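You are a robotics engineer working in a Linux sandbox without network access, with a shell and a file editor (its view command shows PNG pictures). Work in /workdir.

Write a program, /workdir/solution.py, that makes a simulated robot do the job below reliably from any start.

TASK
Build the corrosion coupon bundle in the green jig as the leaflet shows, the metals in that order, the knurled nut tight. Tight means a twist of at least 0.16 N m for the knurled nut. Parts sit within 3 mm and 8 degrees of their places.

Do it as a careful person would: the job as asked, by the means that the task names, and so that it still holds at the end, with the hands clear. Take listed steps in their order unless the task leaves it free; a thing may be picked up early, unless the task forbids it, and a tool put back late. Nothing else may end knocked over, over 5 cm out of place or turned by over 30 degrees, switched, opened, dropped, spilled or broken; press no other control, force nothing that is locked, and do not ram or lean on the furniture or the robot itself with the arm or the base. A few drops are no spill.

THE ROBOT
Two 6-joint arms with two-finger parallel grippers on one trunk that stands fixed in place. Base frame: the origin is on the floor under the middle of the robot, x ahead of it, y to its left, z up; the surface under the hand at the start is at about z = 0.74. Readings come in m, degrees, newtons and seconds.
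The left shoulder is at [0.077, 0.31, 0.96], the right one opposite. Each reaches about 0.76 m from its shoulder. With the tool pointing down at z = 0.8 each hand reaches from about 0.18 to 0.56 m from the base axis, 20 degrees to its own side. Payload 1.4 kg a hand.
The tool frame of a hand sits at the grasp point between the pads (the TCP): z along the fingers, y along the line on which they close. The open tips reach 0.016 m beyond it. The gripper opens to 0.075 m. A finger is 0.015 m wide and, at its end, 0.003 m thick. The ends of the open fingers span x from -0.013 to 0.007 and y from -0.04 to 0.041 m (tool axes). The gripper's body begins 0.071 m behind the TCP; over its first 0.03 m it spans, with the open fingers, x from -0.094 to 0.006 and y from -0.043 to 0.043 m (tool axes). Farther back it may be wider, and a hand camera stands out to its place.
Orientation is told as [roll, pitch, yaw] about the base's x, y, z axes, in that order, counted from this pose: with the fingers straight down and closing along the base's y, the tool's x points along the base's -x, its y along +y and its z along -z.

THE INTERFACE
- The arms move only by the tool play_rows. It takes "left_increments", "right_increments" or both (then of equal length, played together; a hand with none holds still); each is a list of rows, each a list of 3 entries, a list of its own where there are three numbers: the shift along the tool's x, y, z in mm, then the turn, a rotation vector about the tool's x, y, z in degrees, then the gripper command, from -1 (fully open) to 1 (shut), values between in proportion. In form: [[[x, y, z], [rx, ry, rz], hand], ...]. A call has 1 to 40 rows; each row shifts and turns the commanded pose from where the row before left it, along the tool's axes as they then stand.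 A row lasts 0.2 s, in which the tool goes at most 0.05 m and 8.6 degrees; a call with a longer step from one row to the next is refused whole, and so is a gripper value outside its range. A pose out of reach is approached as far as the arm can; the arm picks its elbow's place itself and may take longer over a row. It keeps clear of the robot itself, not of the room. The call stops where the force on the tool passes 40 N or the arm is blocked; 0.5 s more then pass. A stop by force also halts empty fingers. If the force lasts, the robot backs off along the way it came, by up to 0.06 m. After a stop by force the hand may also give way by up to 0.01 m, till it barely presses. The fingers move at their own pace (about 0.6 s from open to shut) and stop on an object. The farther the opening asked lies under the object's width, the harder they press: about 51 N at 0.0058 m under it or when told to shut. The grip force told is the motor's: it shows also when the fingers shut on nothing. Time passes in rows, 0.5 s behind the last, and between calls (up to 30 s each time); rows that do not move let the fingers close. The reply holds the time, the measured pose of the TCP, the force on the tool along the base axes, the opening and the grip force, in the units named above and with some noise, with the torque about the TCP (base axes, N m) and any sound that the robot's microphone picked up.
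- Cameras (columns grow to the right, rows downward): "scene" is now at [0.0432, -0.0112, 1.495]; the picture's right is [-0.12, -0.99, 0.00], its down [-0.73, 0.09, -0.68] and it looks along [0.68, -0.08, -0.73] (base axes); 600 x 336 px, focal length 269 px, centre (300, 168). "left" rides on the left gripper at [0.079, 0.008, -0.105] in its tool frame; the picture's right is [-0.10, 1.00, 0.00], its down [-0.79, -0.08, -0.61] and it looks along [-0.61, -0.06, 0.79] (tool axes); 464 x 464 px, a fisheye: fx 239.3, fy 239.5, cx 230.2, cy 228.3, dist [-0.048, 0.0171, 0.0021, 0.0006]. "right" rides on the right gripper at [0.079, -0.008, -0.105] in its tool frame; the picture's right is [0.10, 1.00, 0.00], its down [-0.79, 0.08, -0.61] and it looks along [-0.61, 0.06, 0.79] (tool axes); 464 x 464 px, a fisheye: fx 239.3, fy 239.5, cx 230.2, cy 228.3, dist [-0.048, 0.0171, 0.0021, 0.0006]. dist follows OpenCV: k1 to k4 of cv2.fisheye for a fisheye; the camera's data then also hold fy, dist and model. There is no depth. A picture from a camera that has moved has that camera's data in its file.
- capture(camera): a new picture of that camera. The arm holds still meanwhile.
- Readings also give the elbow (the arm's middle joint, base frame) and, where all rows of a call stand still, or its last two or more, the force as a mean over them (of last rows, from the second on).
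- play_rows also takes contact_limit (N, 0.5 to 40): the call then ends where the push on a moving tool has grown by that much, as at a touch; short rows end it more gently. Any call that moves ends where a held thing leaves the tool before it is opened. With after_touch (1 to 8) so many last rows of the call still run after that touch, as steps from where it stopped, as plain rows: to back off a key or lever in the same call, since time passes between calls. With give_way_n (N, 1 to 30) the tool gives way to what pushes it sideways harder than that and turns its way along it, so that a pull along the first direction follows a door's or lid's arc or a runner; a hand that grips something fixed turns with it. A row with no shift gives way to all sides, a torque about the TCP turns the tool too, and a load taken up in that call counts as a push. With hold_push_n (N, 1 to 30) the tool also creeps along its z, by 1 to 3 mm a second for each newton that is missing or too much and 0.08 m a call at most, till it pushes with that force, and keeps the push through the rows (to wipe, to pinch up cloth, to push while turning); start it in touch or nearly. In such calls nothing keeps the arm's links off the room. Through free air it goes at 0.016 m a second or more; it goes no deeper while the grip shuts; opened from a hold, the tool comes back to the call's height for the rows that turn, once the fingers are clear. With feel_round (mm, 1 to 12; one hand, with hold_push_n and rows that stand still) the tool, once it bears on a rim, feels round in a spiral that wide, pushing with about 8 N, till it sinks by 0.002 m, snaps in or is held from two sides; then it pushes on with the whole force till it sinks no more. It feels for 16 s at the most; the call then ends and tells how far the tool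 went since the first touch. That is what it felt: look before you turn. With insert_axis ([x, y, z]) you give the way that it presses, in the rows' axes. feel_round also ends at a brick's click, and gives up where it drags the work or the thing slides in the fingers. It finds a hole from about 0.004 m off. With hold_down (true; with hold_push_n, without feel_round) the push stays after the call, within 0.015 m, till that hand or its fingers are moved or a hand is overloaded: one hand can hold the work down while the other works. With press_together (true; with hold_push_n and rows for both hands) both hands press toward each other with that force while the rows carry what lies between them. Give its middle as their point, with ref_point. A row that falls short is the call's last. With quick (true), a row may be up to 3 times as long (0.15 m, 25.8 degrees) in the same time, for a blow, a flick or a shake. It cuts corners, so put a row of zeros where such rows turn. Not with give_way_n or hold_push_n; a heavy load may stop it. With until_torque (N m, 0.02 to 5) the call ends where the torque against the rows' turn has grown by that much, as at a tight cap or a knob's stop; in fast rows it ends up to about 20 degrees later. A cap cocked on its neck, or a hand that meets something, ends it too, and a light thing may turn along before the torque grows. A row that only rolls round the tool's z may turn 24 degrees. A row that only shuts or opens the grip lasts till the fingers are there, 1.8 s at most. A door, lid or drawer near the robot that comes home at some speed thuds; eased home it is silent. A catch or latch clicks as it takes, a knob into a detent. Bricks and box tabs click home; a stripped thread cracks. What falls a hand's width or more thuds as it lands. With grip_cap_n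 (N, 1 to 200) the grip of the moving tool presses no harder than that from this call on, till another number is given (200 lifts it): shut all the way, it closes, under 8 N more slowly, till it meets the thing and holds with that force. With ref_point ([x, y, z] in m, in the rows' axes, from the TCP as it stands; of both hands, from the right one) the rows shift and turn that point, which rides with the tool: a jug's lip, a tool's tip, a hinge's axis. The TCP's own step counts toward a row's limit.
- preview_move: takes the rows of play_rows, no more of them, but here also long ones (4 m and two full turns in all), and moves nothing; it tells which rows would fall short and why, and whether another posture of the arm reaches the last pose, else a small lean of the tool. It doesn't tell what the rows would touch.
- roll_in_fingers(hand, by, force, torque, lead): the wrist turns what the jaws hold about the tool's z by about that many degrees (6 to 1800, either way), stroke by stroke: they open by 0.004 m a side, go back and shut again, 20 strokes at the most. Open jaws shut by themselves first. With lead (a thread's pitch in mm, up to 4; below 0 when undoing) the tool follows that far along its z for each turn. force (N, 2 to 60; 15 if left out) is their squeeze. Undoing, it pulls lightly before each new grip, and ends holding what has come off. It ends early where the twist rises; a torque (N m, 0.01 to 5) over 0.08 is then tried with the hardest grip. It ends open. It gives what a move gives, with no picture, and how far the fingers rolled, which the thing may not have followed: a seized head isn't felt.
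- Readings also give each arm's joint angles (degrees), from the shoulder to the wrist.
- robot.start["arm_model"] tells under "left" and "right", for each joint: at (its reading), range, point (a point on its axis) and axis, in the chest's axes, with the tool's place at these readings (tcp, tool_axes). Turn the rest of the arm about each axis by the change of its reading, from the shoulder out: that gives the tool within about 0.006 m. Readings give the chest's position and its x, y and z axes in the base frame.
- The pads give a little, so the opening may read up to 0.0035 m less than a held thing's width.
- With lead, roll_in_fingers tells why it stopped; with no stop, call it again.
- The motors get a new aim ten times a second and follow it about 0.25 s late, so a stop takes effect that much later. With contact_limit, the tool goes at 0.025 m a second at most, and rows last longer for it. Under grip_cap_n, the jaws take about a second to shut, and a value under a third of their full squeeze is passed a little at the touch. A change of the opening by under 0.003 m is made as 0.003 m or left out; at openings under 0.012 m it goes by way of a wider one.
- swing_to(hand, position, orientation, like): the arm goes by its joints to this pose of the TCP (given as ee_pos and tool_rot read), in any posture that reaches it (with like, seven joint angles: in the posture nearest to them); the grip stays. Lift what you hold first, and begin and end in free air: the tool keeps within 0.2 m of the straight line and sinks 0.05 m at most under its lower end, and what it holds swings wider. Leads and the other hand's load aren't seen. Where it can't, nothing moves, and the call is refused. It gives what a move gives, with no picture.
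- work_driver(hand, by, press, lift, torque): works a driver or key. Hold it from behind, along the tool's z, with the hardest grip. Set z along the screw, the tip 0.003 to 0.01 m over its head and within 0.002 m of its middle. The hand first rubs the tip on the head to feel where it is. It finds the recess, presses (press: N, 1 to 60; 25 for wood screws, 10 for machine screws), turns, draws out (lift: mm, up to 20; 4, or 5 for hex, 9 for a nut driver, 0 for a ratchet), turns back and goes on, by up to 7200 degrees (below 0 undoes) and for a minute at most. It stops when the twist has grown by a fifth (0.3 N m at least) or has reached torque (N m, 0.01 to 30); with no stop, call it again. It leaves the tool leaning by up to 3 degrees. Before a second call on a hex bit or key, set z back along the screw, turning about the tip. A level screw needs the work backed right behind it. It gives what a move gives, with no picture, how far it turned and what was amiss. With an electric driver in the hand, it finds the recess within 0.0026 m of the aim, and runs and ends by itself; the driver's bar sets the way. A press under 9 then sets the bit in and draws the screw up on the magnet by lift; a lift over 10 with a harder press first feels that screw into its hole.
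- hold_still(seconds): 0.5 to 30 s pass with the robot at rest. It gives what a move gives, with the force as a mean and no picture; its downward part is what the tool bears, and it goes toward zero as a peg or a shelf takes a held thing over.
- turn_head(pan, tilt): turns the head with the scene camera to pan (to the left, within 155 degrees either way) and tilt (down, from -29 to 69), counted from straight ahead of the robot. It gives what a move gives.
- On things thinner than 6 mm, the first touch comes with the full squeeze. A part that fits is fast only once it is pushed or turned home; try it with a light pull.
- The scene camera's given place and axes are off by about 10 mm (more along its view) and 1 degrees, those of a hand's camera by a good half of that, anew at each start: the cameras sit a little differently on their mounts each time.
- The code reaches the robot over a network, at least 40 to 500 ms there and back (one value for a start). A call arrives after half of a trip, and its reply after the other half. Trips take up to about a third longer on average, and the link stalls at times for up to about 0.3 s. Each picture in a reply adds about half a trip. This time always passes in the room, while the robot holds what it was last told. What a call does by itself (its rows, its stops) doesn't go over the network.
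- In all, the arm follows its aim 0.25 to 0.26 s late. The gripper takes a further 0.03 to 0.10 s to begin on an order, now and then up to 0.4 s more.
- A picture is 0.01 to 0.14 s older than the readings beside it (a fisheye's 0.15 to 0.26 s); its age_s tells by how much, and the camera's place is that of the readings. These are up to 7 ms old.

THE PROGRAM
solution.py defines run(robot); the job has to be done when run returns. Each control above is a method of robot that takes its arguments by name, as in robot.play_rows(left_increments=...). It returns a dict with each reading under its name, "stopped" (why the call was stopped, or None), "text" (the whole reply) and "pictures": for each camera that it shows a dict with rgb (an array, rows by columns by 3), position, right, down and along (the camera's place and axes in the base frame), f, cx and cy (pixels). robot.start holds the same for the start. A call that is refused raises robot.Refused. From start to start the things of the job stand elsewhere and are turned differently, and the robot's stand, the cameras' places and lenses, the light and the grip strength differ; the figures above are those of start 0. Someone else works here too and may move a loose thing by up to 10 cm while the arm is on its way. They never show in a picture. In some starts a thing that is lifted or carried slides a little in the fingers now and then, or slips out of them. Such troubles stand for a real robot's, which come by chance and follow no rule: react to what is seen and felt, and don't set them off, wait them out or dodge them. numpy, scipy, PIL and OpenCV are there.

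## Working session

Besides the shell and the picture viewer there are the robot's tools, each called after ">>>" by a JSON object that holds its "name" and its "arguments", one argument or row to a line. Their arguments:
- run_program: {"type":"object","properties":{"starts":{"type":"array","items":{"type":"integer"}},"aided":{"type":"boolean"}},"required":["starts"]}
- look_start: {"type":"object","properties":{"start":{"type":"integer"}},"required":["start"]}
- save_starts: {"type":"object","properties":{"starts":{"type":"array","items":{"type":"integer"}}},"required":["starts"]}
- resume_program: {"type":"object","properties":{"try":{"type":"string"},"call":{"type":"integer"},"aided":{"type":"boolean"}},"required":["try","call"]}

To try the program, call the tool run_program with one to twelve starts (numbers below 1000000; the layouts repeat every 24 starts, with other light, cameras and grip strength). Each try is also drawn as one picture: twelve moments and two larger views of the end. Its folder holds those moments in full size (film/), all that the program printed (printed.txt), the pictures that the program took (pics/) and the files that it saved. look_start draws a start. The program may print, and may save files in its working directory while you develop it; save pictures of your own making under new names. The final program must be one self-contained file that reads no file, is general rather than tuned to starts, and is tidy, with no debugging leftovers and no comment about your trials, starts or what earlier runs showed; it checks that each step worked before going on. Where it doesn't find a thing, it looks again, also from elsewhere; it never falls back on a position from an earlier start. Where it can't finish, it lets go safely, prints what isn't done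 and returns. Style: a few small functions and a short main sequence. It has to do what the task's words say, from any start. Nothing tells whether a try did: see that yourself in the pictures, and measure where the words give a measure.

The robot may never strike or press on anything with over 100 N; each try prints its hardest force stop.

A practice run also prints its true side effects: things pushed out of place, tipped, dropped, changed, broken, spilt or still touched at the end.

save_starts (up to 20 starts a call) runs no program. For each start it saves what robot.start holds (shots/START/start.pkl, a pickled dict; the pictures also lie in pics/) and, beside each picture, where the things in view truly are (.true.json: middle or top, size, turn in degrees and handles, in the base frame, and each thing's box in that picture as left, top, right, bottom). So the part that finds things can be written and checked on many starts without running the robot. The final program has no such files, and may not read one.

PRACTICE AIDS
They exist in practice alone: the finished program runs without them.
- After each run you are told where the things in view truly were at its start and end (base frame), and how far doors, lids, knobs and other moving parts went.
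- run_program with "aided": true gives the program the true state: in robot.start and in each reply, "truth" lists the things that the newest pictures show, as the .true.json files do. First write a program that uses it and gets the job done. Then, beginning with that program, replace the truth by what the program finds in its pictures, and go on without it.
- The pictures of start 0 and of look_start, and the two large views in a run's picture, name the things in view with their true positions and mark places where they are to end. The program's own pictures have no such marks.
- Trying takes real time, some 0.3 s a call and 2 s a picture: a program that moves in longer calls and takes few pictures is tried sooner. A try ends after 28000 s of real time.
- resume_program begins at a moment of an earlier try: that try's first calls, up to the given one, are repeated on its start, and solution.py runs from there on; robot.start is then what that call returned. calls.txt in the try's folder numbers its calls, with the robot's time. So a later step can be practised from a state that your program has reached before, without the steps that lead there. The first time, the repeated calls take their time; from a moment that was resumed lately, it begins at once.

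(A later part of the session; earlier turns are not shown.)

View /workdir/v/scenes1.png

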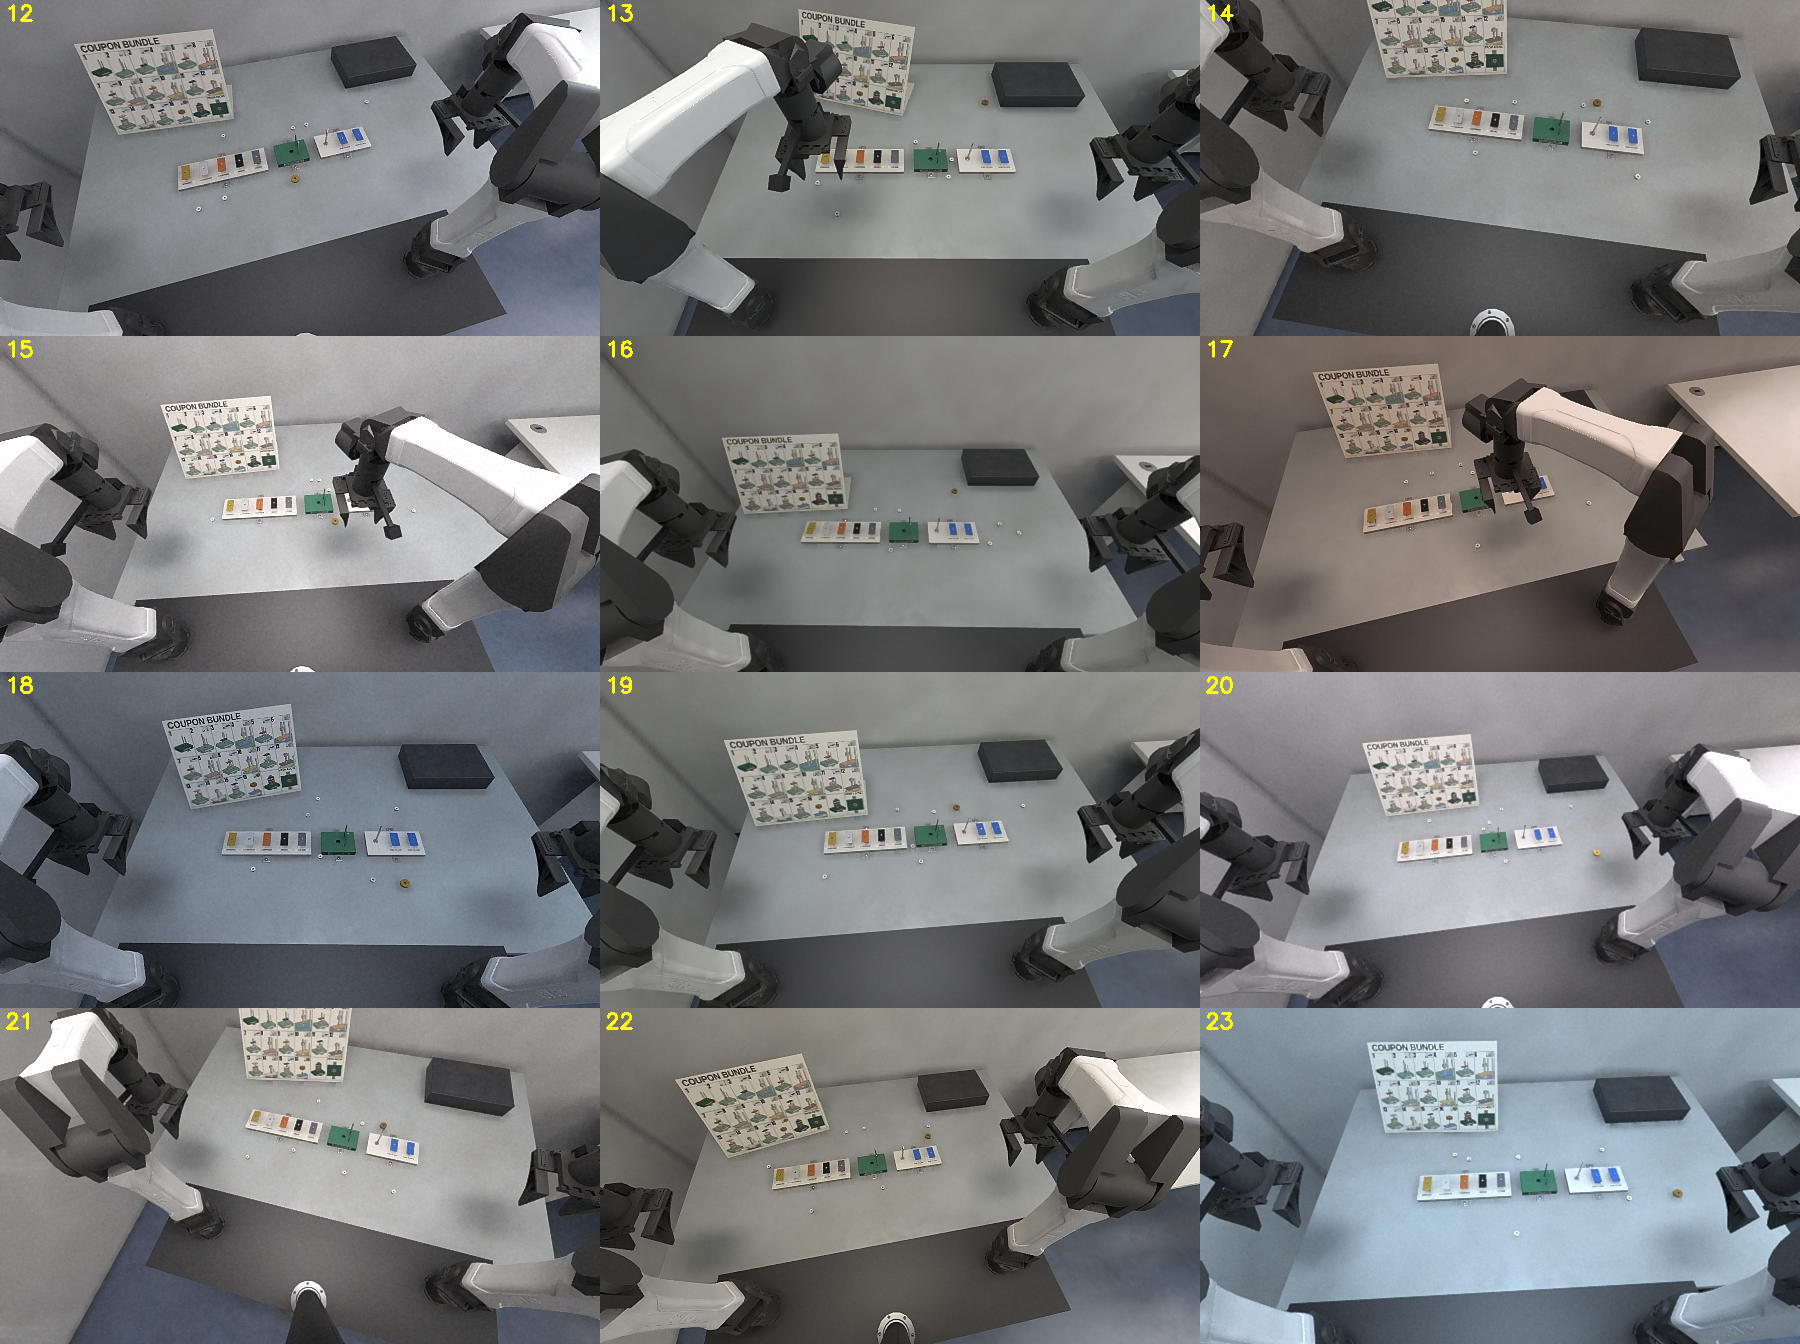

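>>> {"name": "look_start", "arguments": {
  "start": 9
}}

```text
t: 0.0
left_ee_pos: [0.2663, 0.4483, 0.9939]
left_tool_rot: [0.2, 0.3, 0.6]
left_contact_force: [0.5, 0.4, -0.3]
left_moment: [0.02, 0.06, 0.02]
left_width: 0.075
left_grasp_force: 0.1
left_joint angles: [-30.6, 4.3, 0.0, 97.0, 78.8, 90.3, -30.0]
left_elbow: [0.0941, 0.3198, 1.223]
right_ee_pos: [0.2505, -0.47, 0.9947]
right_tool_rot: [-0.1, 0.6, -0.5]
right_contact_force: [0.3, -0.9, 0.0]
right_moment: [-0.03, 0.02, 0.02]
right_width: 0.075
right_grasp_force: 0.0
right_joint angles: [-35.7, 4.3, 0.0, 96.9, 79.2, 90.4, -35.2]
right_elbow: [0.0921, -0.323, 1.2229]
chest position: [-0.0001, 0.0001, 0.96]
chest axes: [[1.0, -0.0002, 0.0], [0.0002, 1.0, 0.0], [0.0, 0.0, 1.0]]
head pan, tilt: [-8.4, 63.3]
pictures: runs/003_start9/pics/000_scene.png, runs/003_start9/pics/000_right.png, runs/003_start9/pics/000_left.png
```

```bash
cd /workdir; cat > leaf.py <<'E'
import pickle, numpy as np, cv2
# rough corners by hand-free: SIFT match from start 9
def load(i): return pickle.load(open(f'shots/{i}/start.pkl','rb'))['pictures']['scene']['rgb']
ref=load(0)
c=np.float32([[153.5,100],[284,91],[291,176],[172.5,187]])
W,H=600,420
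dst=np.float32([[0,0],[W,0],[W,H],[0,H]])
R=cv2.warpPerspective(ref,cv2.getPerspectiveTransform(c,dst),(W,H),flags=cv2.INTER_CUBIC)
sift=cv2.SIFT_create()
up=lambda a:cv2.resize(cv2.cvtColor(a,cv2.COLOR_RGB2GRAY),None,fx=3,fy=3,interpolation=cv2.INTER_CUBIC)
m=np.zeros((336*3,1800),np.uint8); cv2.fillConvexPoly(m,(c*3).astype(np.int32),255)
k0,d0=sift.detectAndCompute(up(ref),m)
out=[]
for i in range(24):
    im=load(i)
    k,d=sift.detectAndCompute(up(im),None)
    ms=[a for a,b in cv2.BFMatcher().knnMatch(d0,d,2) if a.distance<0.8*b.distance]
    Hm,inl=cv2.findHomography(np.float32([k0[a.queryIdx].pt for a in ms])/3,np.float32([k[a.trainIdx].pt for a in ms])/3,cv2.RANSAC,1.0)
    cc=cv2.perspectiveTransform(c[None],Hm)[0]
    o=cv2.warpPerspective(im,cv2.getPerspectiveTransform(cc,dst),(W,H),flags=cv2.INTER_CUBIC)
    o=np.clip(o*(230/np.percentile(o.reshape(-1,3),80,axis=0)),0,255).astype(np.uint8)
    cv2.putText(o,str(i),(500,30),0,1,(255,0,0),2)
    out.append(o)
for k in range(2):
    cv2.imwrite(f'v/leaf{k}.png',np.vstack([np.hstack(out[k*12+r*3:k*12+r*3+3]) for r in range(4)])[...,::-1])
E
python3 leaf.py
```

```text
(no output)
```

View /workdir/v/leaf0.png

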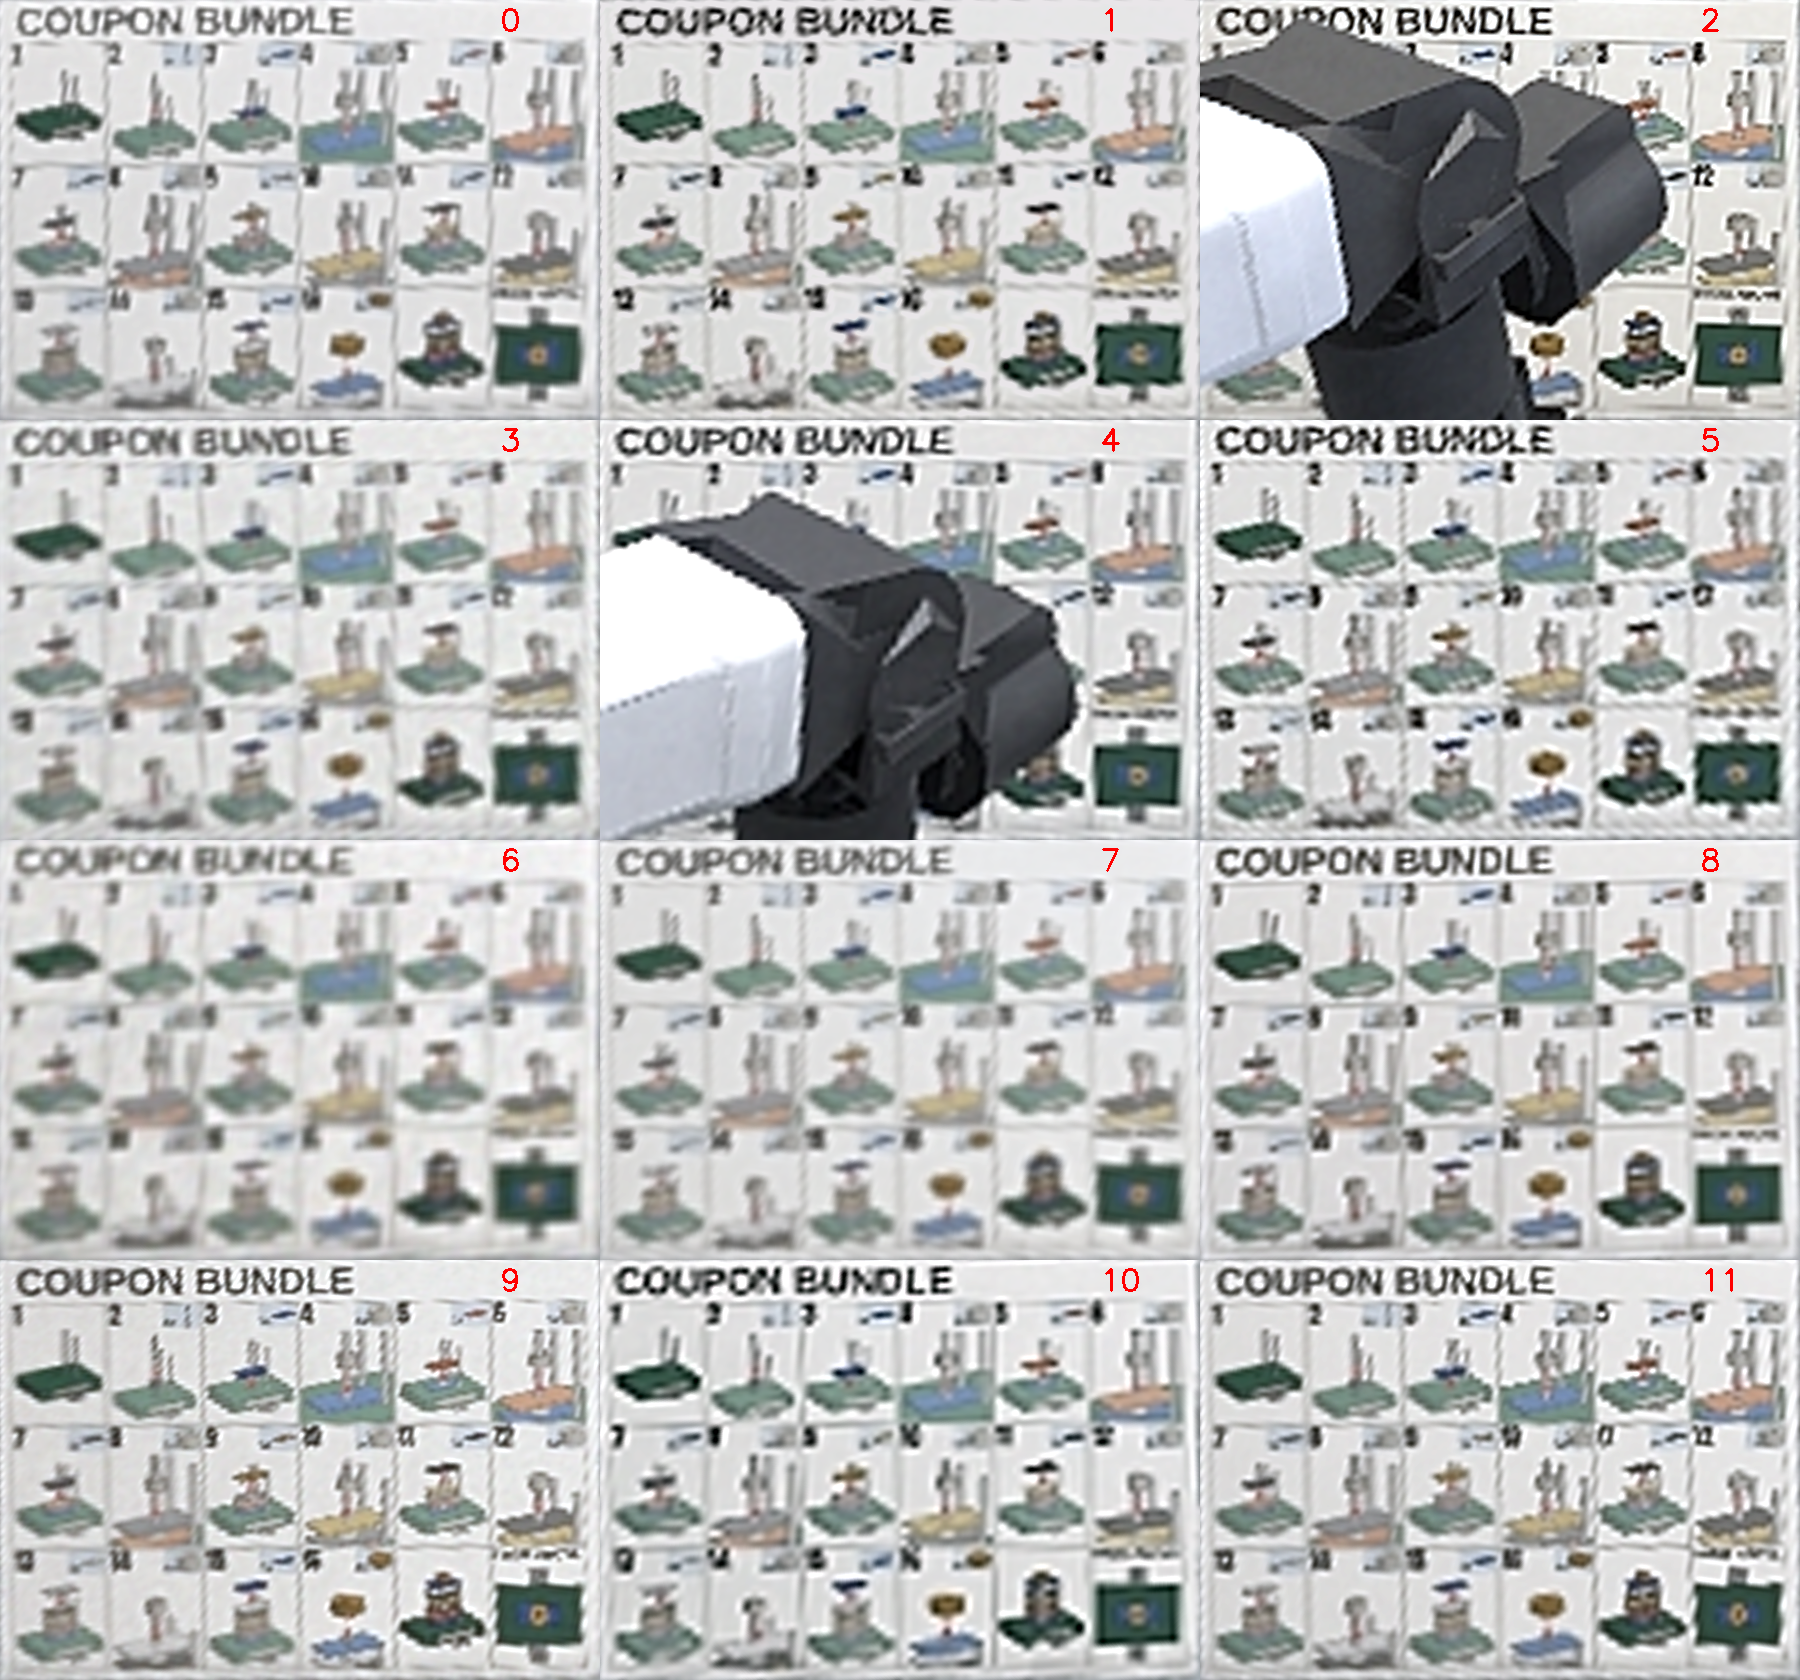

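```bash
cd /workdir; cat > solution.py <<'E'
import numpy as np, os, sys, pickle, time
from scipy.spatial.transform import Rotation as Rot
R0=np.diag([-1.,1,-1])
def rpy(r,p,y): return Rot.from_euler('xyz',[r,p,y],degrees=True).as_matrix()@R0
class Arm:
    def __init__(s,robot,side):
        s.robot,s.side=robot,side
        s.read(robot.start); s.cp,s.cR=s.p.copy(),s.R.copy(); s.g=-1
    def read(s,r):
        s.r=r; s.p=np.array(r[s.side+'_ee_pos']); s.R=rpy(*r[s.side+'_tool_rot'])
    def rows(s,p,R,step=0.03,turn=7):
        rv=Rot.from_matrix(s.cR.T@R).as_rotvec()
        n=int(max(1,np.ceil(np.linalg.norm(p-s.cp)/step),np.ceil(np.degrees(np.linalg.norm(rv))/turn)))
        out=[];d=(p-s.cp)/n
        for i in range(n):
            Ri=s.cR@Rot.from_rotvec(rv*i/n).as_matrix()
            out.append([(Ri.T@d*1000).tolist(),np.degrees(rv/n).tolist(),s.g])
        return out
    def go(s,p,R,**k):
        p=np.array(p,float)
        rows=s.rows(p,R)
        r=s.robot.play_rows(**{s.side+'_increments':rows},**k)
        s.cp,s.cR=p,R; s.read(r)
        print(s.side,'t',r['t'],'cmd',p,'err',np.round((s.p-p)*1000,1),np.round(Rot.from_matrix(s.R@R.T).as_rotvec(degrees=True),1),'F',r[s.side+'_contact_force'],'q',r[s.side+'_joint angles'],r['stopped'],list(r.get('pictures',{})))
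        return r
def run(robot):
    print(os.getcwd(), os.listdir('.'))
    L,Rr=Arm(robot,'left'),Arm(robot,'right')
    log=[]
    def cap(a):
        r=robot.capture(camera=a.side); log.append(r); return r
    r=L.go([0.45,0.25,0.95],rpy(0,0,0)); print(r['text']); print(r.keys())
    r=cap(L); print(r['text'])
    L.go([0.55,0.25,0.92],rpy(0,-35,0)); cap(L)
    L.go([0.62,0.22,0.90],rpy(0,-40,0)); cap(L)
    L.go([0.511,0.185,0.84],rpy(0,0,0)); cap(L)
    L.go([0.511,0.185,0.80],rpy(0,0,0)); cap(L)
    L.go([0.511,0.185,0.90],rpy(0,0,0))
    L.go([0.35,0.35,0.95],rpy(0,0,0))
    Rr.go([0.511,-0.235,0.90],rpy(0,0,0)); cap(Rr)
    Rr.go([0.511,-0.175,0.87],rpy(0,0,0)); cap(Rr)
    Rr.go([0.511,-0.06,0.87],rpy(0,0,0)); cap(Rr)
    Rr.go([0.56,-0.06,0.86],rpy(0,-20,0)); cap(Rr)
    Rr.go([0.511,-0.06,0.87],rpy(0,0,45)); cap(Rr)
    Rr.go([0.511,-0.06,0.87],rpy(0,0,90)); cap(Rr)
    pickle.dump(log,open('log.pkl','wb'))
E
```

```text
(no output)
```

>>> {"name": "run_program", "arguments": {
  "starts": [0],
  "aided": true
}}

```text
start 0: the program ran to its end; ended at 29 s after 24 calls; force stops 0; side effects: none; picture: runs/004_start0/film.png
truly, at the start (base frame, m): tie rod middle [0.511, -0.175, 0.79], turned -90.0 degrees; end plate middle [0.511, -0.235, 0.766], turned 0.0 degrees; copper coupon middle [0.511, 0.185, 0.766], turned 0.0 degrees; spacer middle [0.444, -0.38, 0.744], turned -129.0 degrees; lead coupon middle [0.511, 0.069, 0.766], turned 0.0 degrees; spacer middle [0.42, -0.276, 0.744], turned -74.0 degrees; brass coupon middle [0.511, 0.301, 0.766], turned 0.0 degrees; iron coupon middle [0.511, 0.127, 0.766], turned 0.0 degrees; spacer middle [0.409, -0.002, 0.744], turned -167.0 degrees; aluminium coupon middle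 [0.511, 0.243, 0.766], turned 0.0 degrees; end plate middle [0.511, -0.293, 0.766], turned 0.0 degrees; knurled nut middle [0.591, -0.136, 0.746], turned -152.0 degrees
truly, at the end (base frame, m): tie rod middle [0.511, -0.175, 0.79], turned -90.0 degrees; end plate middle [0.511, -0.235, 0.766], turned 0.0 degrees; copper coupon middle [0.511, 0.185, 0.766], turned 0.0 degrees; lead coupon middle [0.511, 0.069, 0.766], turned 0.0 degrees; spacer middle [0.42, -0.276, 0.744], turned -74.0 degrees; brass coupon middle [0.511, 0.301, 0.766], turned 0.0 degrees; spacer middle [0.676, 0.159, 0.744], turned -156.0 degrees; iron coupon middle [0.511, 0.127, 0.766], turned 0.0 degrees; spacer middle [0.409, -0.002, 0.744], turned -167.0 degrees; aluminium coupon middle [0.511, 0.243, 0.766], turned 0.0 degrees; spacer middle [0.632, -0.058, 0.744], turned 57.0 degrees; end plate middle [0.511, -0.293, 0.766], turned 0.0 degrees; knurled nut middle [0.591, -0.136, 0.746], turned -152.0 degrees; leaflet middle [0.803, 0.155, 0.873], turned -90.0 degrees
_joint angles: [-37.0, 4.1, 0.0, 90.5, 85.2, 90.5, -36.5]
right_elbow: [0.0909, -0.3229, 1.223]
left joints allow a turn about the tool's z of: [130.0, -110.0]
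chest position: [-0.0, -0.0001, 0.9601]
chest axes: [[1.0, 0.0, 0.0], [0.0, 1.0, 0.0], [0.0, 0.0, 1.0]]
head pan, tilt: [-7.1, 47.1]
dict_keys(['stopped', 'text', 't', 'left_ee_pos', 'left_tool_rot', 'left_contact_force', 'left_moment', 'left_width', 'left_grasp_force', 'left_joint angles', 'left_elbow', 'right_ee_pos', 'right_tool_rot', 'right_contact_force', 'right_moment', 'right_width', 'right_grasp_force', 'right_joint angles', 'right_elbow', "left joints allow a turn about the tool's z of", 'chest position', 'chest axes', 'head pan, tilt', 'truth', 'pictures'])
taken
left t 4.9 cmd [0.55 0.25 0.92] err [-10.2  -1.9  -8.3] [-0.3  3.2  0.1] F [5.9, 0.0, 0.4] q [6.8, 28.8, 0.0, 86.9, 32.7, 93.3, 6.0] None []
left t 6.6 cmd [0.62 0.22 0.9 ] err [-3.4 -1.9 -2.7] [ 0.1  0.9 -0.8] F [-5.5, 1.2, -0.7] q [9.5, 42.3, 0.0, 71.4, 27.5, 95.5, 6.7] None []
left t 9.1 cmd [0.511 0.185 0.84 ] err [4.3 1.3 1.1] [ 0.4 -1.3 -0.5] F [-8.5, 1.9, 0.4] q [13.1, 62.8, 0.0, 40.5, 75.5, 90.7, 12.6] None []
left t 10.7 cmd [0.511 0.185 0.8  ] err [-2.1  2.5  3.8] [ 0.7  0.5 -0.5] F [-0.1, -0.1, 1.6] q [13.1, 64.3, 0.0, 46.6, 69.8, 90.6, 12.6] None []
left t 12.6 cmd [0.511 0.185 0.9  ] err [  1.7   0.8 -17. ] [ 0.4 -1.  -0.6] F [2.0, 0.6, 0.9] q [13.2, 64.9, 0.0, 26.9, 87.3, 90.6, 12.6] None []
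left t 14.9 cmd [0.35 0.35 0.95] err [ -1.5  -0.3 -19. ] [0.6 0.4 1. ] F [3.4, 0.4, 0.8] q [-8.3, 15.2, 0.0, 98.6, 66.5, 90.6, -7.3] None []
right t 18.4 cmd [ 0.511 -0.235  0.9  ] err [ 3.1 -1.  -0.6] [ 0.4 -1.1  0.8] F [-4.9, 0.1, -0.5] q [7.3, 61.0, 0.0, 30.8, 87.1, 89.7, 6.5] None []
right t 20.1 cmd [ 0.511 -0.175  0.87 ] err [-0.5  0.   3.1] [ 0.3 -0.1  0.9] F [-6.4, -1.4, -0.5] q [14.2, 66.2, 0.0, 26.8, 86.8, 89.8, 13.3] None []
right t 21.4 cmd [ 0.511 -0.06   0.87 ] err [ -2.8 -97.1  -0.1] [ 0.3 -0.2  0.7] F [3.4, 1.6, 0.5] q [16.2, 67.9, 0.0, 24.1, 87.7, 89.8, 15.5] None []
right t 23.2 cmd [ 0.56 -0.06  0.86] err [-10.9 -96.6  -0.1] [0.2 1.7 0.2] F [-2.0, -1.0, 0.0] q [16.6, 51.2, 0.0, 57.8, 53.2, 94.9, 15.7] None []
right t 26.2 cmd [ 0.511 -0.06   0.87 ] err [  0.6 -95.6   1.9] [ 0.1 -1.3 -0.8] F [-1.8, -0.1, 0.5] q [20.0, 65.6, 0.0, 28.3, 84.9, 90.3, -24.2] None []
right t 28.7 cmd [ 0.511 -0.06   0.87 ] err [ -4.4 -97.2  -2.8] [-0.3  0.3 -1.5] F [7.6, 3.5, -0.2] q [22.7, 54.5, 0.0, 50.7, 75.2, 90.2, -65.8] None []
```

```bash
cd /workdir; ls -R runs/004_start0 | head -70; head -60 runs/004_start0/printed.txt | cut -c1-250; cat runs/004_start0/calls.txt | cut -c1-200 | head -30
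```

```text
runs/004_start0:
calls.txt
film
film.png
log.pkl
pics
printed.txt
solution.py

runs/004_start0/film:
00_0s.png
01_5s.png
02_5s.png
03_11s.png
04_11s.png
05_18s.png
06_18s.png
07_23s.png
08_23s.png
09_29s.png
10_29s.png
11_29s.png

runs/004_start0/pics:
000_left.json
000_left.png
000_right.json
000_right.png
000_scene.json
000_scene.png
002_left.json
002_left.png
004_left.json
004_left.png
007_left.json
007_left.png
009_left.json
009_left.png
012_left.json
012_left.png
017_right.json
017_right.png
019_right.json
019_right.png
021_right.json
021_right.png
023_right.json
023_right.png
026_right.json
026_right.png
029_right.json
029_right.png
/workdir/runs/004_start0 ['.link', 'solution.py', 'printed.txt', 'pics']
left t 2.6 cmd [0.45 0.25 0.95] err [ 2.4  0.5 -0.4] [-0.3 -0.8 -0.9] F [-4.3, 0.6, -1.7] q [6.5, 38.6, 0.0, 59.7, 80.9, 89.8, 5.5] None []
t: 2.6
left_ee_pos: [0.4524, 0.2505, 0.9496]
left_tool_rot: [-0.3, -0.8, -0.9]
left_contact_force: [-4.3, 0.6, -1.7]
left_moment: [0.03, -0.01, -0.04]
left_width: 0.075
left_grasp_force: 0.0
left_joint angles: [6.5, 38.6, 0.0, 59.7, 80.9, 89.8, 5.5]
left_elbow: [0.2431, 0.2789, 1.1661]
right_ee_pos: [0.2456, -0.4744, 1.0234]
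right_tool_rot: [-0.5, 0.1, -0.5]
right_contact_force: [-0.4, -0.4, -0.3]
right_moment: [0.02, -0.02, -0.03]
right_width: 0.075
right_grasp_force: 0.0
right_joint angles: [-37.0, 4.1, 0.0, 90.5, 85.2, 90.5, -36.5]
right_elbow: [0.0909, -0.3229, 1.223]
left joints allow a turn about the tool's z of: [130.0, -110.0]
chest position: [-0.0, -0.0001, 0.9601]
chest axes: [[1.0, 0.0, 0.0], [0.0, 1.0, 0.0], [0.0, 0.0, 1.0]]
head pan, tilt: [-7.1, 47.1]
dict_keys(['stopped', 'text', 't', 'left_ee_pos', 'left_tool_rot', 'left_contact_force', 'left_moment', 'left_width', 'left_grasp_force', 'left_joint angles', 'left_elbow', 'right_ee_pos', 'right_tool_rot', 'right_contact_force', 'right_moment', 'rig
taken
left t 4.9 cmd [0.55 0.25 0.92] err [-10.2  -1.9  -8.3] [-0.3  3.2  0.1] F [5.9, 0.0, 0.4] q [6.8, 28.8, 0.0, 86.9, 32.7, 93.3, 6.0] None []
left t 6.6 cmd [0.62 0.22 0.9 ] err [-3.4 -1.9 -2.7] [ 0.1  0.9 -0.8] F [-5.5, 1.2, -0.7] q [9.5, 42.3, 0.0, 71.4, 27.5, 95.5, 6.7] None []
left t 9.1 cmd [0.511 0.185 0.84 ] err [4.3 1.3 1.1] [ 0.4 -1.3 -0.5] F [-8.5, 1.9, 0.4] q [13.1, 62.8, 0.0, 40.5, 75.5, 90.7, 12.6] None []
left t 10.7 cmd [0.511 0.185 0.8  ] err [-2.1  2.5  3.8] [ 0.7  0.5 -0.5] F [-0.1, -0.1, 1.6] q [13.1, 64.3, 0.0, 46.6, 69.8, 90.6, 12.6] None []
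left t 12.6 cmd [0.511 0.185 0.9  ] err [  1.7   0.8 -17. ] [ 0.4 -1.  -0.6] F [2.0, 0.6, 0.9] q [13.2, 64.9, 0.0, 26.9, 87.3, 90.6, 12.6] None []
left t 14.9 cmd [0.35 0.35 0.95] err [ -1.5  -0.3 -19. ] [0.6 0.4 1. ] F [3.4, 0.4, 0.8] q [-8.3, 15.2, 0.0, 98.6, 66.5, 90.6, -7.3] None []
right t 18.4 cmd [ 0.511 -0.235  0.9  ] err [ 3.1 -1.  -0.6] [ 0.4 -1.1  0.8] F [-4.9, 0.1, -0.5] q [7.3, 61.0, 0.0, 30.8, 87.1, 89.7, 6.5] None []
right t 20.1 cmd [ 0.511 -0.175  0.87 ] err [-0.5  0.   3.1] [ 0.3 -0.1  0.9] F [-6.4, -1.4, -0.5] q [14.2, 66.2, 0.0, 26.8, 86.8, 89.8, 13.3] None []
right t 21.4 cmd [ 0.511 -0.06   0.87 ] err [ -2.8 -97.1  -0.1] [ 0.3 -0.2  0.7] F [3.4, 1.6, 0.5] q [16.2, 67.9, 0.0, 24.1, 87.7, 89.8, 15.5] None []
right t 23.2 cmd [ 0.56 -0.06  0.86] err [-10.9 -96.6  -0.1] [0.2 1.7 0.2] F [-2.0, -1.0, 0.0] q [16.6, 51.2, 0.0, 57.8, 53.2, 94.9, 15.7] None []
right t 26.2 cmd [ 0.511 -0.06   0.87 ] err [  0.6 -95.6   1.9] [ 0.1 -1.3 -0.8] F [-1.8, -0.1, 0.5] q [20.0, 65.6, 0.0, 28.3, 84.9, 90.3, -24.2] None []
right t 28.7 cmd [ 0.511 -0.06   0.87 ] err [ -4.4 -97.2  -2.8] [-0.3  0.3 -1.5] F [7.6, 3.5, -0.2] q [22.7, 54.5, 0.0, 50.7, 75.2, 90.2, -65.8] None []
1 2.6 s play_rows
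2 3.0 s capture
3 4.9 s play_rows
4 5.1 s capture
5 6.6 s play_rows
6 6.9 s capture
7 9.1 s play_rows
8 9.4 s capture
9 10.7 s play_rows
10 10.9 s capture
11 12.6 s play_rows
12 14.9 s play_rows
13 18.4 s play_rows
14 18.6 s capture
15 20.1 s play_rows
16 20.4 s capture
17 21.4 s play_rows
18 21.8 s capture
19 23.2 s play_rows
20 23.5 s capture
21 26.2 s play_rows
22 26.4 s capture
23 28.7 s play_rows
24 29.0 s capture
```

```bash
cd /workdir; cat > mk.py <<'E'
import sys,cv2,numpy as np
# mk.py out cols scale files...
out,cols,sc=sys.argv[1],int(sys.argv[2]),float(sys.argv[3])
ims=[]
for f in sys.argv[4:]:
    crop=None
    if '@' in f: f,c=f.split('@'); crop=[int(v) for v in c.split(',')]
    im=cv2.imread(f)
    if crop: im=im[crop[1]:crop[3],crop[0]:crop[2]]
    im=cv2.resize(im,None,fx=sc,fy=sc,interpolation=cv2.INTER_CUBIC if sc>1 else cv2.INTER_AREA)
    cv2.putText(im,f.split('/')[-1][:-4],(4,14),0,0.45,(0,255,255),1)
    ims.append(im)
H=max(i.shape[0] for i in ims);W=max(i.shape[1] for i in ims)
ims=[cv2.copyMakeBorder(i,0,H-i.shape[0],0,W-i.shape[1],0) for i in ims]
while len(ims)%cols: ims.append(ims[0]*0)
cv2.imwrite(out,np.vstack([np.hstack(ims[i:i+cols]) for i in range(0,len(ims),cols)]))
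E
P=runs/004_start0/pics; python3 mk.py v/a.png 3 1.2 $P/004_left.png $P/007_left.png $P/009_left.png $P/012_left.png $P/017_right.png $P/019_right.png $P/021_right.png $P/023_right.png $P/029_right.png
```

```text
(no output)
```

View /workdir/v/a.png

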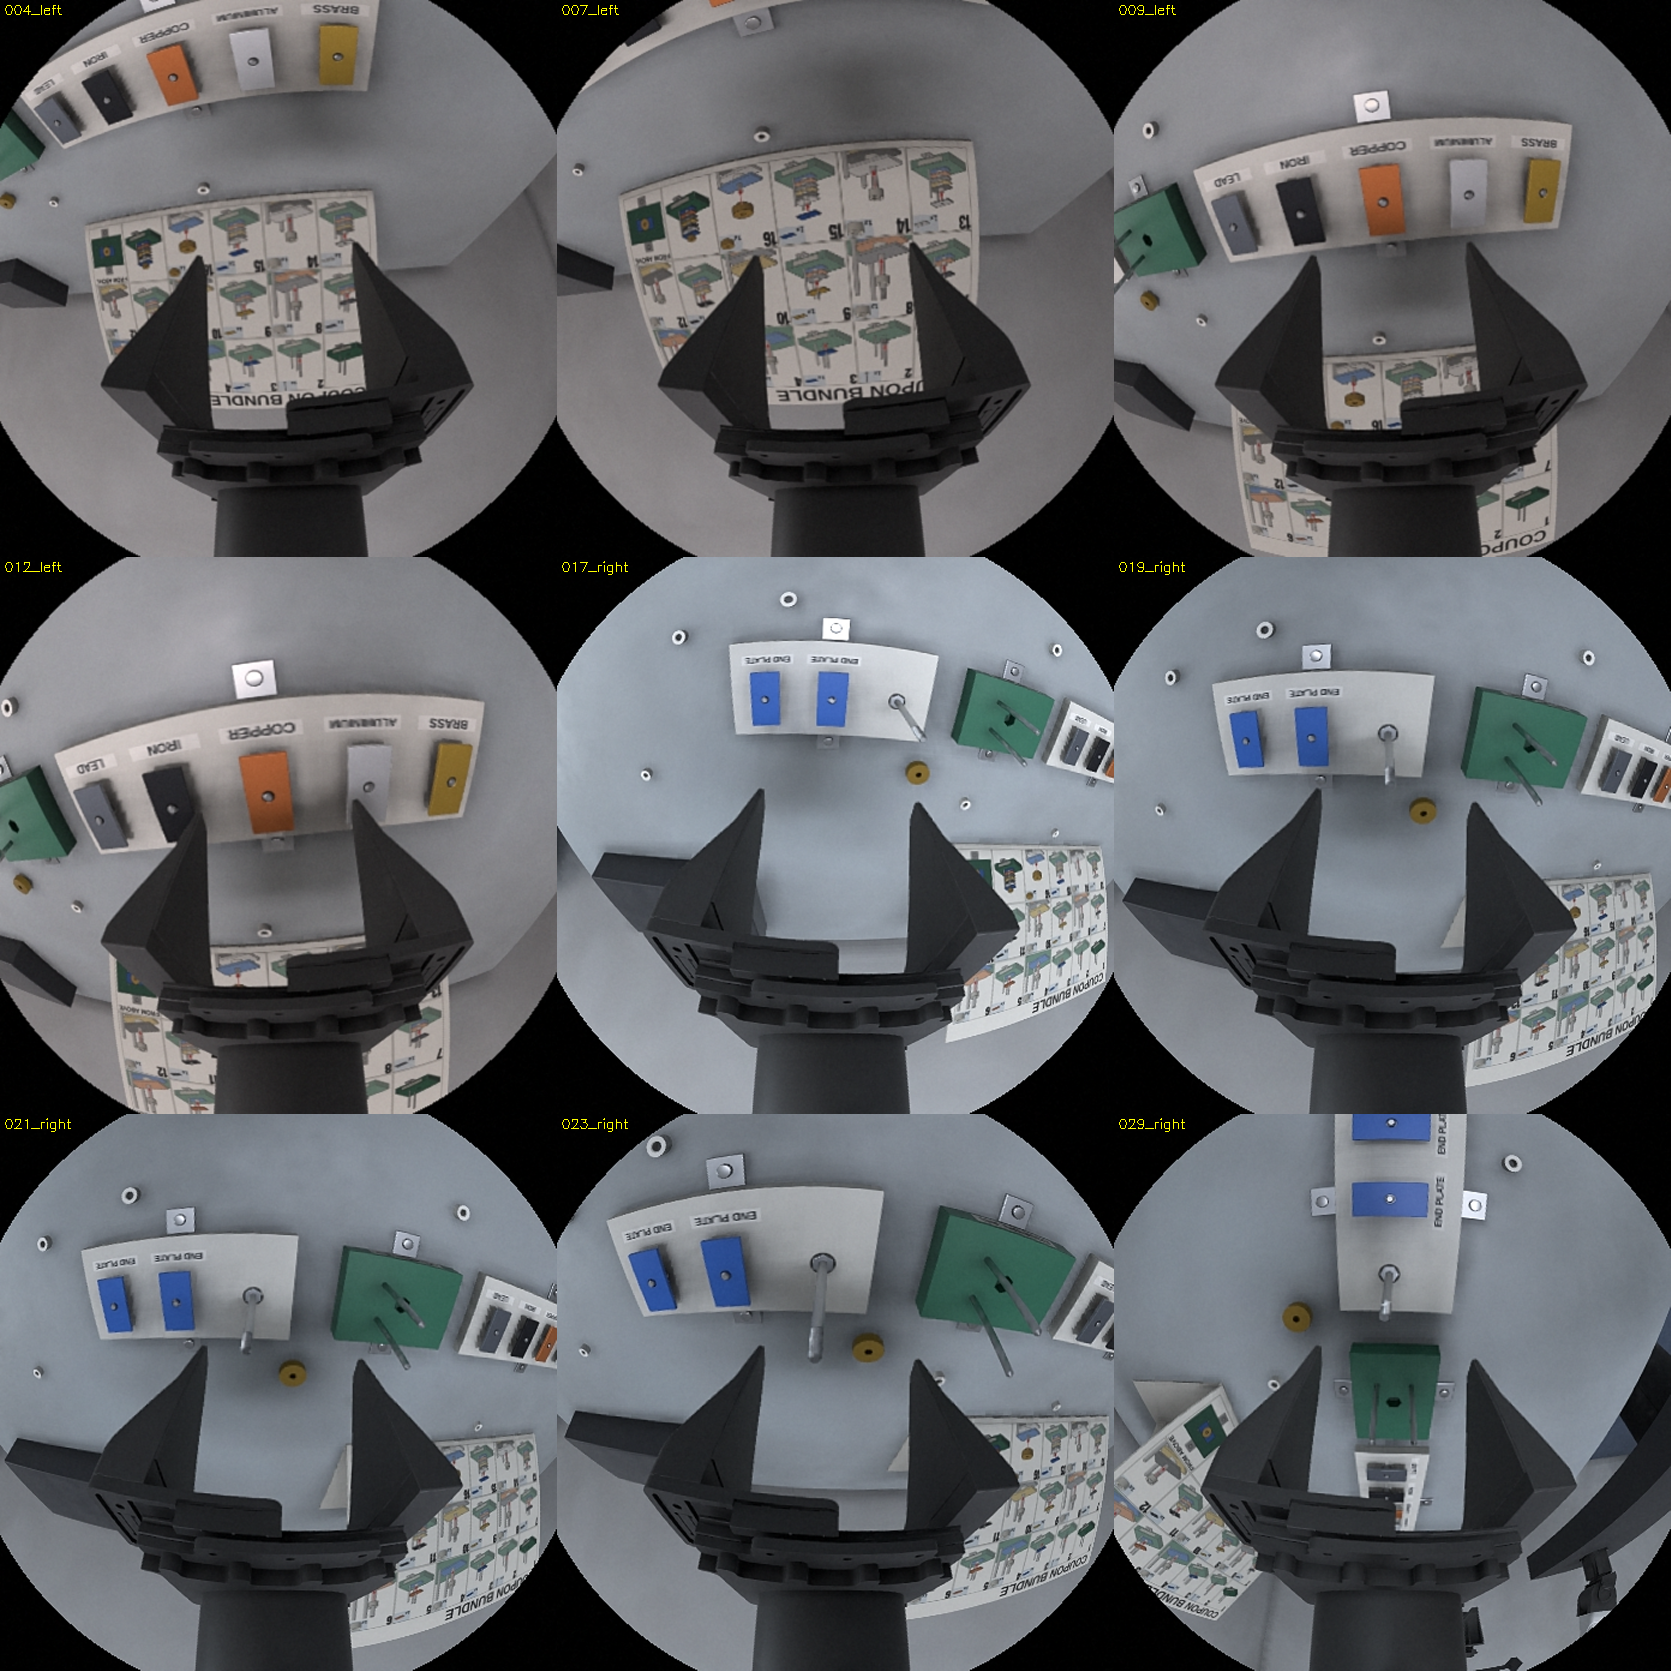

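```bash
cd /workdir; cat > kin.py <<'E'
import numpy as np, pickle
from scipy.spatial.transform import Rotation as Rot
R0=np.diag([-1.,1,-1])
def rpy(r,p,y): return Rot.from_euler('xyz',[r,p,y],degrees=True).as_matrix()@R0
def rot(ax,a):
    K=np.array([[0,-ax[2],ax[1]],[ax[2],0,-ax[0]],[-ax[1],ax[0],0]])
    return np.eye(3)+np.sin(a)*K+(1-np.cos(a))*K@K
class Kin:
    def __init__(s,start,side):
        m=start['arm_model'][side]; idx=[0,1,3,4,5,6]
        c=np.array(start['chest position'])
        s.q0=np.radians(np.array(m['at'])[idx]); s.lim=np.radians(np.array(m['range'])[idx])
        s.pt=np.array(m['point'])[idx]+c; s.ax=np.array(m['axis'])[idx]; s.ax/=np.linalg.norm(s.ax,axis=1)[:,None]
        s.p0=np.array(m['tcp'])+c; s.R0=Rot.from_matrix(np.array(m['tool_axes']).T).as_matrix()
    def fk(s,q,jac=False):
        R=np.eye(3);t=np.zeros(3);A=[];P=[]
        for i in range(6):
            A.append(R@s.ax[i]);P.append(R@s.pt[i]+t)
            Ri=rot(s.ax[i],q[i]-s.q0[i]); t=t+R@(s.pt[i]-Ri@s.pt[i]); R=R@Ri
        p=R@s.p0+t; Rt=R@s.R0
        if not jac: return p,Rt
        A=np.array(A);P=np.array(P)
        return p,Rt,np.vstack([np.cross(A,p-P).T,A.T]),P
    def ik(s,p,R,q=None,lim=True):
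        q=s.q0.copy() if q is None else q.copy()
        for it in range(60):
            pp,RR,J,_=s.fk(q,True)
            e=np.r_[p-pp,0.2*Rot.from_matrix(R@RR.T).as_rotvec()]
            if np.linalg.norm(e)<1e-5:break
            J[3:]*=0.2
            dq=J.T@np.linalg.solve(J@J.T+1e-5*np.eye(6),e)
            q+=dq*min(1,0.3/np.abs(dq).max())
            if lim:q=np.clip(q,s.lim[:,0],s.lim[:,1])
        return q,np.linalg.norm(e)
if __name__=='__main__':
    st=pickle.load(open('shots/0/start.pkl','rb'))
    log=pickle.load(open('runs/004_start0/log.pkl','rb'))
    for side in ['left','right']:
        k=Kin(st,side)
        for r in log:
            q=np.radians(np.array(r[side+'_joint angles'])[[0,1,3,4,5,6]])
            p,R=k.fk(q); print(side,np.round((p-r[side+'_ee_pos'])*1000,1),np.round(Rot.from_matrix(R@rpy(*r[side+'_tool_rot']).T).as_rotvec(degrees=True),2))
    for r in log[6:8]: print(r['truth'])
E
python3 kin.py; cat > reach.py <<'E'
from kin import *
st=pickle.load(open('shots/0/start.pkl','rb'))
K={s:Kin(st,s) for s in['left','right']}
def pose(side,p,lean,yaw):
    b=K[side].pt[0]; d=p[:2]-b[:2]; az=np.arctan2(d[1],d[0])
    ax=np.array([np.sin(az),-np.cos(az),0])
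    return rot(ax,np.radians(lean))@rpy(0,0,yaw),np.degrees(az)
for side in K:
  for y in [-0.16,-0.11,-0.06,-0.01,0.04]:
    for z in [0.78,0.86]:
      s=''
      for yaw in ([0,-45,-90,-135] if side=='left' else [0,45,90,135]):
        p=np.array([0.511,y,z]); best=None
        for lean in range(0,70,2):
            R,az=pose(side,p,lean,yaw)
            q,e=K[side].ik(p,R)
            if e<1e-4 and q[2]>np.radians(20) and q[3]<np.radians(85): best=lean;break
        s+=f' yaw{yaw}:{best}'
      print(side,y,z,round(az),s)
E
python3 reach.py
```

```text
left -0.16 0.78 -46  yaw0:36 yaw-45:38 yaw-90:36 yaw-135:28
left -0.16 0.86 -46  yaw0:38 yaw-45:42 yaw-90:38 yaw-135:32
left -0.11 0.78 -42  yaw0:28 yaw-45:30 yaw-90:26 yaw-135:20
left -0.11 0.86 -42  yaw0:30 yaw-45:32 yaw-90:30 yaw-135:22
left -0.06 0.78 -39  yaw0:20 yaw-45:22 yaw-90:18 yaw-135:10
left -0.06 0.86 -39  yaw0:24 yaw-45:26 yaw-90:22 yaw-135:14
left -0.01 0.78 -34  yaw0:14 yaw-45:14 yaw-90:10 yaw-135:4
left -0.01 0.86 -34  yaw0:18 yaw-45:18 yaw-90:14 yaw-135:6
left 0.04 0.78 -30  yaw0:8 yaw-45:8 yaw-90:4 yaw-135:0
left 0.04 0.86 -30  yaw0:12 yaw-45:12 yaw-90:8 yaw-135:0
right -0.16 0.78 17  yaw0:0 yaw45:0 yaw90:0 yaw135:0
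right -0.16 0.86 17  yaw0:2 yaw45:0 yaw90:0 yaw135:0
right -0.11 0.78 23  yaw0:0 yaw45:0 yaw90:0 yaw135:0
right -0.11 0.86 23  yaw0:4 yaw45:4 yaw90:0 yaw135:0
right -0.06 0.78 28  yaw0:6 yaw45:6 yaw90:2 yaw135:0
right -0.06 0.86 28  yaw0:10 yaw45:10 yaw90:6 yaw135:0
right -0.01 0.78 33  yaw0:10 yaw45:12 yaw90:8 yaw135:0
right -0.01 0.86 33  yaw0:14 yaw45:16 yaw90:12 yaw135:4
right 0.04 0.78 37  yaw0:18 yaw45:20 yaw90:16 yaw135:8
right 0.04 0.86 37  yaw0:20 yaw45:22 yaw90:18 yaw135:12Traceback (most recent call last):
  File "/workdir/kin.py", line 41, in <module>
    q=np.radians(np.array(r[side+'_joint angles'])[[0,1,3,4,5,6]])
                          ~^^^^^^^^^^^^^^^^^^^^^^
KeyError: 'left_joint angles'
```

```bash
cd /workdir; cat > ex.py <<'E'
import numpy as np, os, sys, pickle, time
from kin import *
class Arm:
    def __init__(s,robot,side,log):
        s.robot,s.side,s.log=robot,side,log
        s.k=Kin(robot.start,side) if 'arm_model' in robot.start else None
        s.read(robot.start); s.cp,s.cR=s.p.copy(),s.R.copy(); s.g=-1
    def read(s,r):
        s.r=r; s.p=np.array(r[s.side+'_ee_pos']); s.R=rpy(*r[s.side+'_tool_rot']); s.q=np.radians(np.array(r[s.side+'_joint angles'])[[0,1,3,4,5,6]])
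    def rows(s,p,R,step=0.03,turn=7):
        rv=Rot.from_matrix(s.cR.T@R).as_rotvec()
        n=int(max(1,np.ceil(np.linalg.norm(p-s.cp)/step),np.ceil(np.degrees(np.linalg.norm(rv))/turn)))
        out=[];d=(p-s.cp)/n
        for i in range(n):
            Ri=s.cR@Rot.from_rotvec(rv*i/n).as_matrix()
            out.append([(Ri.T@d*1000).tolist(),np.degrees(rv/n).tolist(),s.g])
        return out
    def go(s,p,R,step=0.03,wait=0,**k):
        p=np.array(p,float)
        rows=s.rows(p,R,step)+[[[0,0,0],[0,0,0],s.g]]*wait
        r=s.robot.play_rows(**{s.side+'_increments':rows},**k)
        s.cp,s.cR=p,R; s.read(r)
        qc,e=s.k.ik(p,R,s.q)
        s.log.append(('go',s.side,p,R,r))
        print(s.side,'t',r['t'],'cmd',np.round(p,4),'err',np.round((s.p-p)*1000,1),'dq',np.round(np.degrees(s.q-qc),2),'F',r[s.side+'_contact_force'],'q',np.round(np.degrees(s.q),1),r['stopped'],'w',r[s.side+'_width'])
        return r
    def cap(s):
        r=s.robot.capture(camera=s.side); s.log.append(('cap',s.side,s.r,r)); return r
E
cat > solution.py <<'E'
import sys; sys.path.insert(0,'/workdir')
from ex import *
def run(robot):
    log=[('start',robot.start)]
    L,Rr=Arm(robot,'left',log),Arm(robot,'right',log)
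    L.go([0.5,0.25,1.0],rpy(0,-30,0))
    for z in [1.03,0.96]:
      for y in ([0.27,0.16,0.05] if z>1 else [0.05,0.16,0.27]):
        L.go([0.74 if z>1 else 0.73,y,z],rpy(0,-75,0),wait=1); L.cap()
    L.go([0.5,0.25,1.0],rpy(0,-30,0))
    L.go([0.35,0.4,1.0],rpy(0,0,0))
    Rr.go([0.45,-0.25,0.95],rpy(0,-15,0))
    J=np.array([0.511,-0.06,0])
    for d,lean,yaw in [([0.0,-0.115,0.87],20,10),([0.02,0,0.87],25,0),([0.05,0.0,0.86],30,0),([0.04,0.04,0.86],30,45),([0.0,0.04,0.86],25,90),([0.0,0.06,0.83],35,90),([0.0,0.00,0.87],25,90)]:
        Rr.go(J+d,rpy(0,-lean,yaw),wait=1); Rr.cap()
    pickle.dump(log,open('log.pkl','wb'))
E
```

```text
(no output)
```

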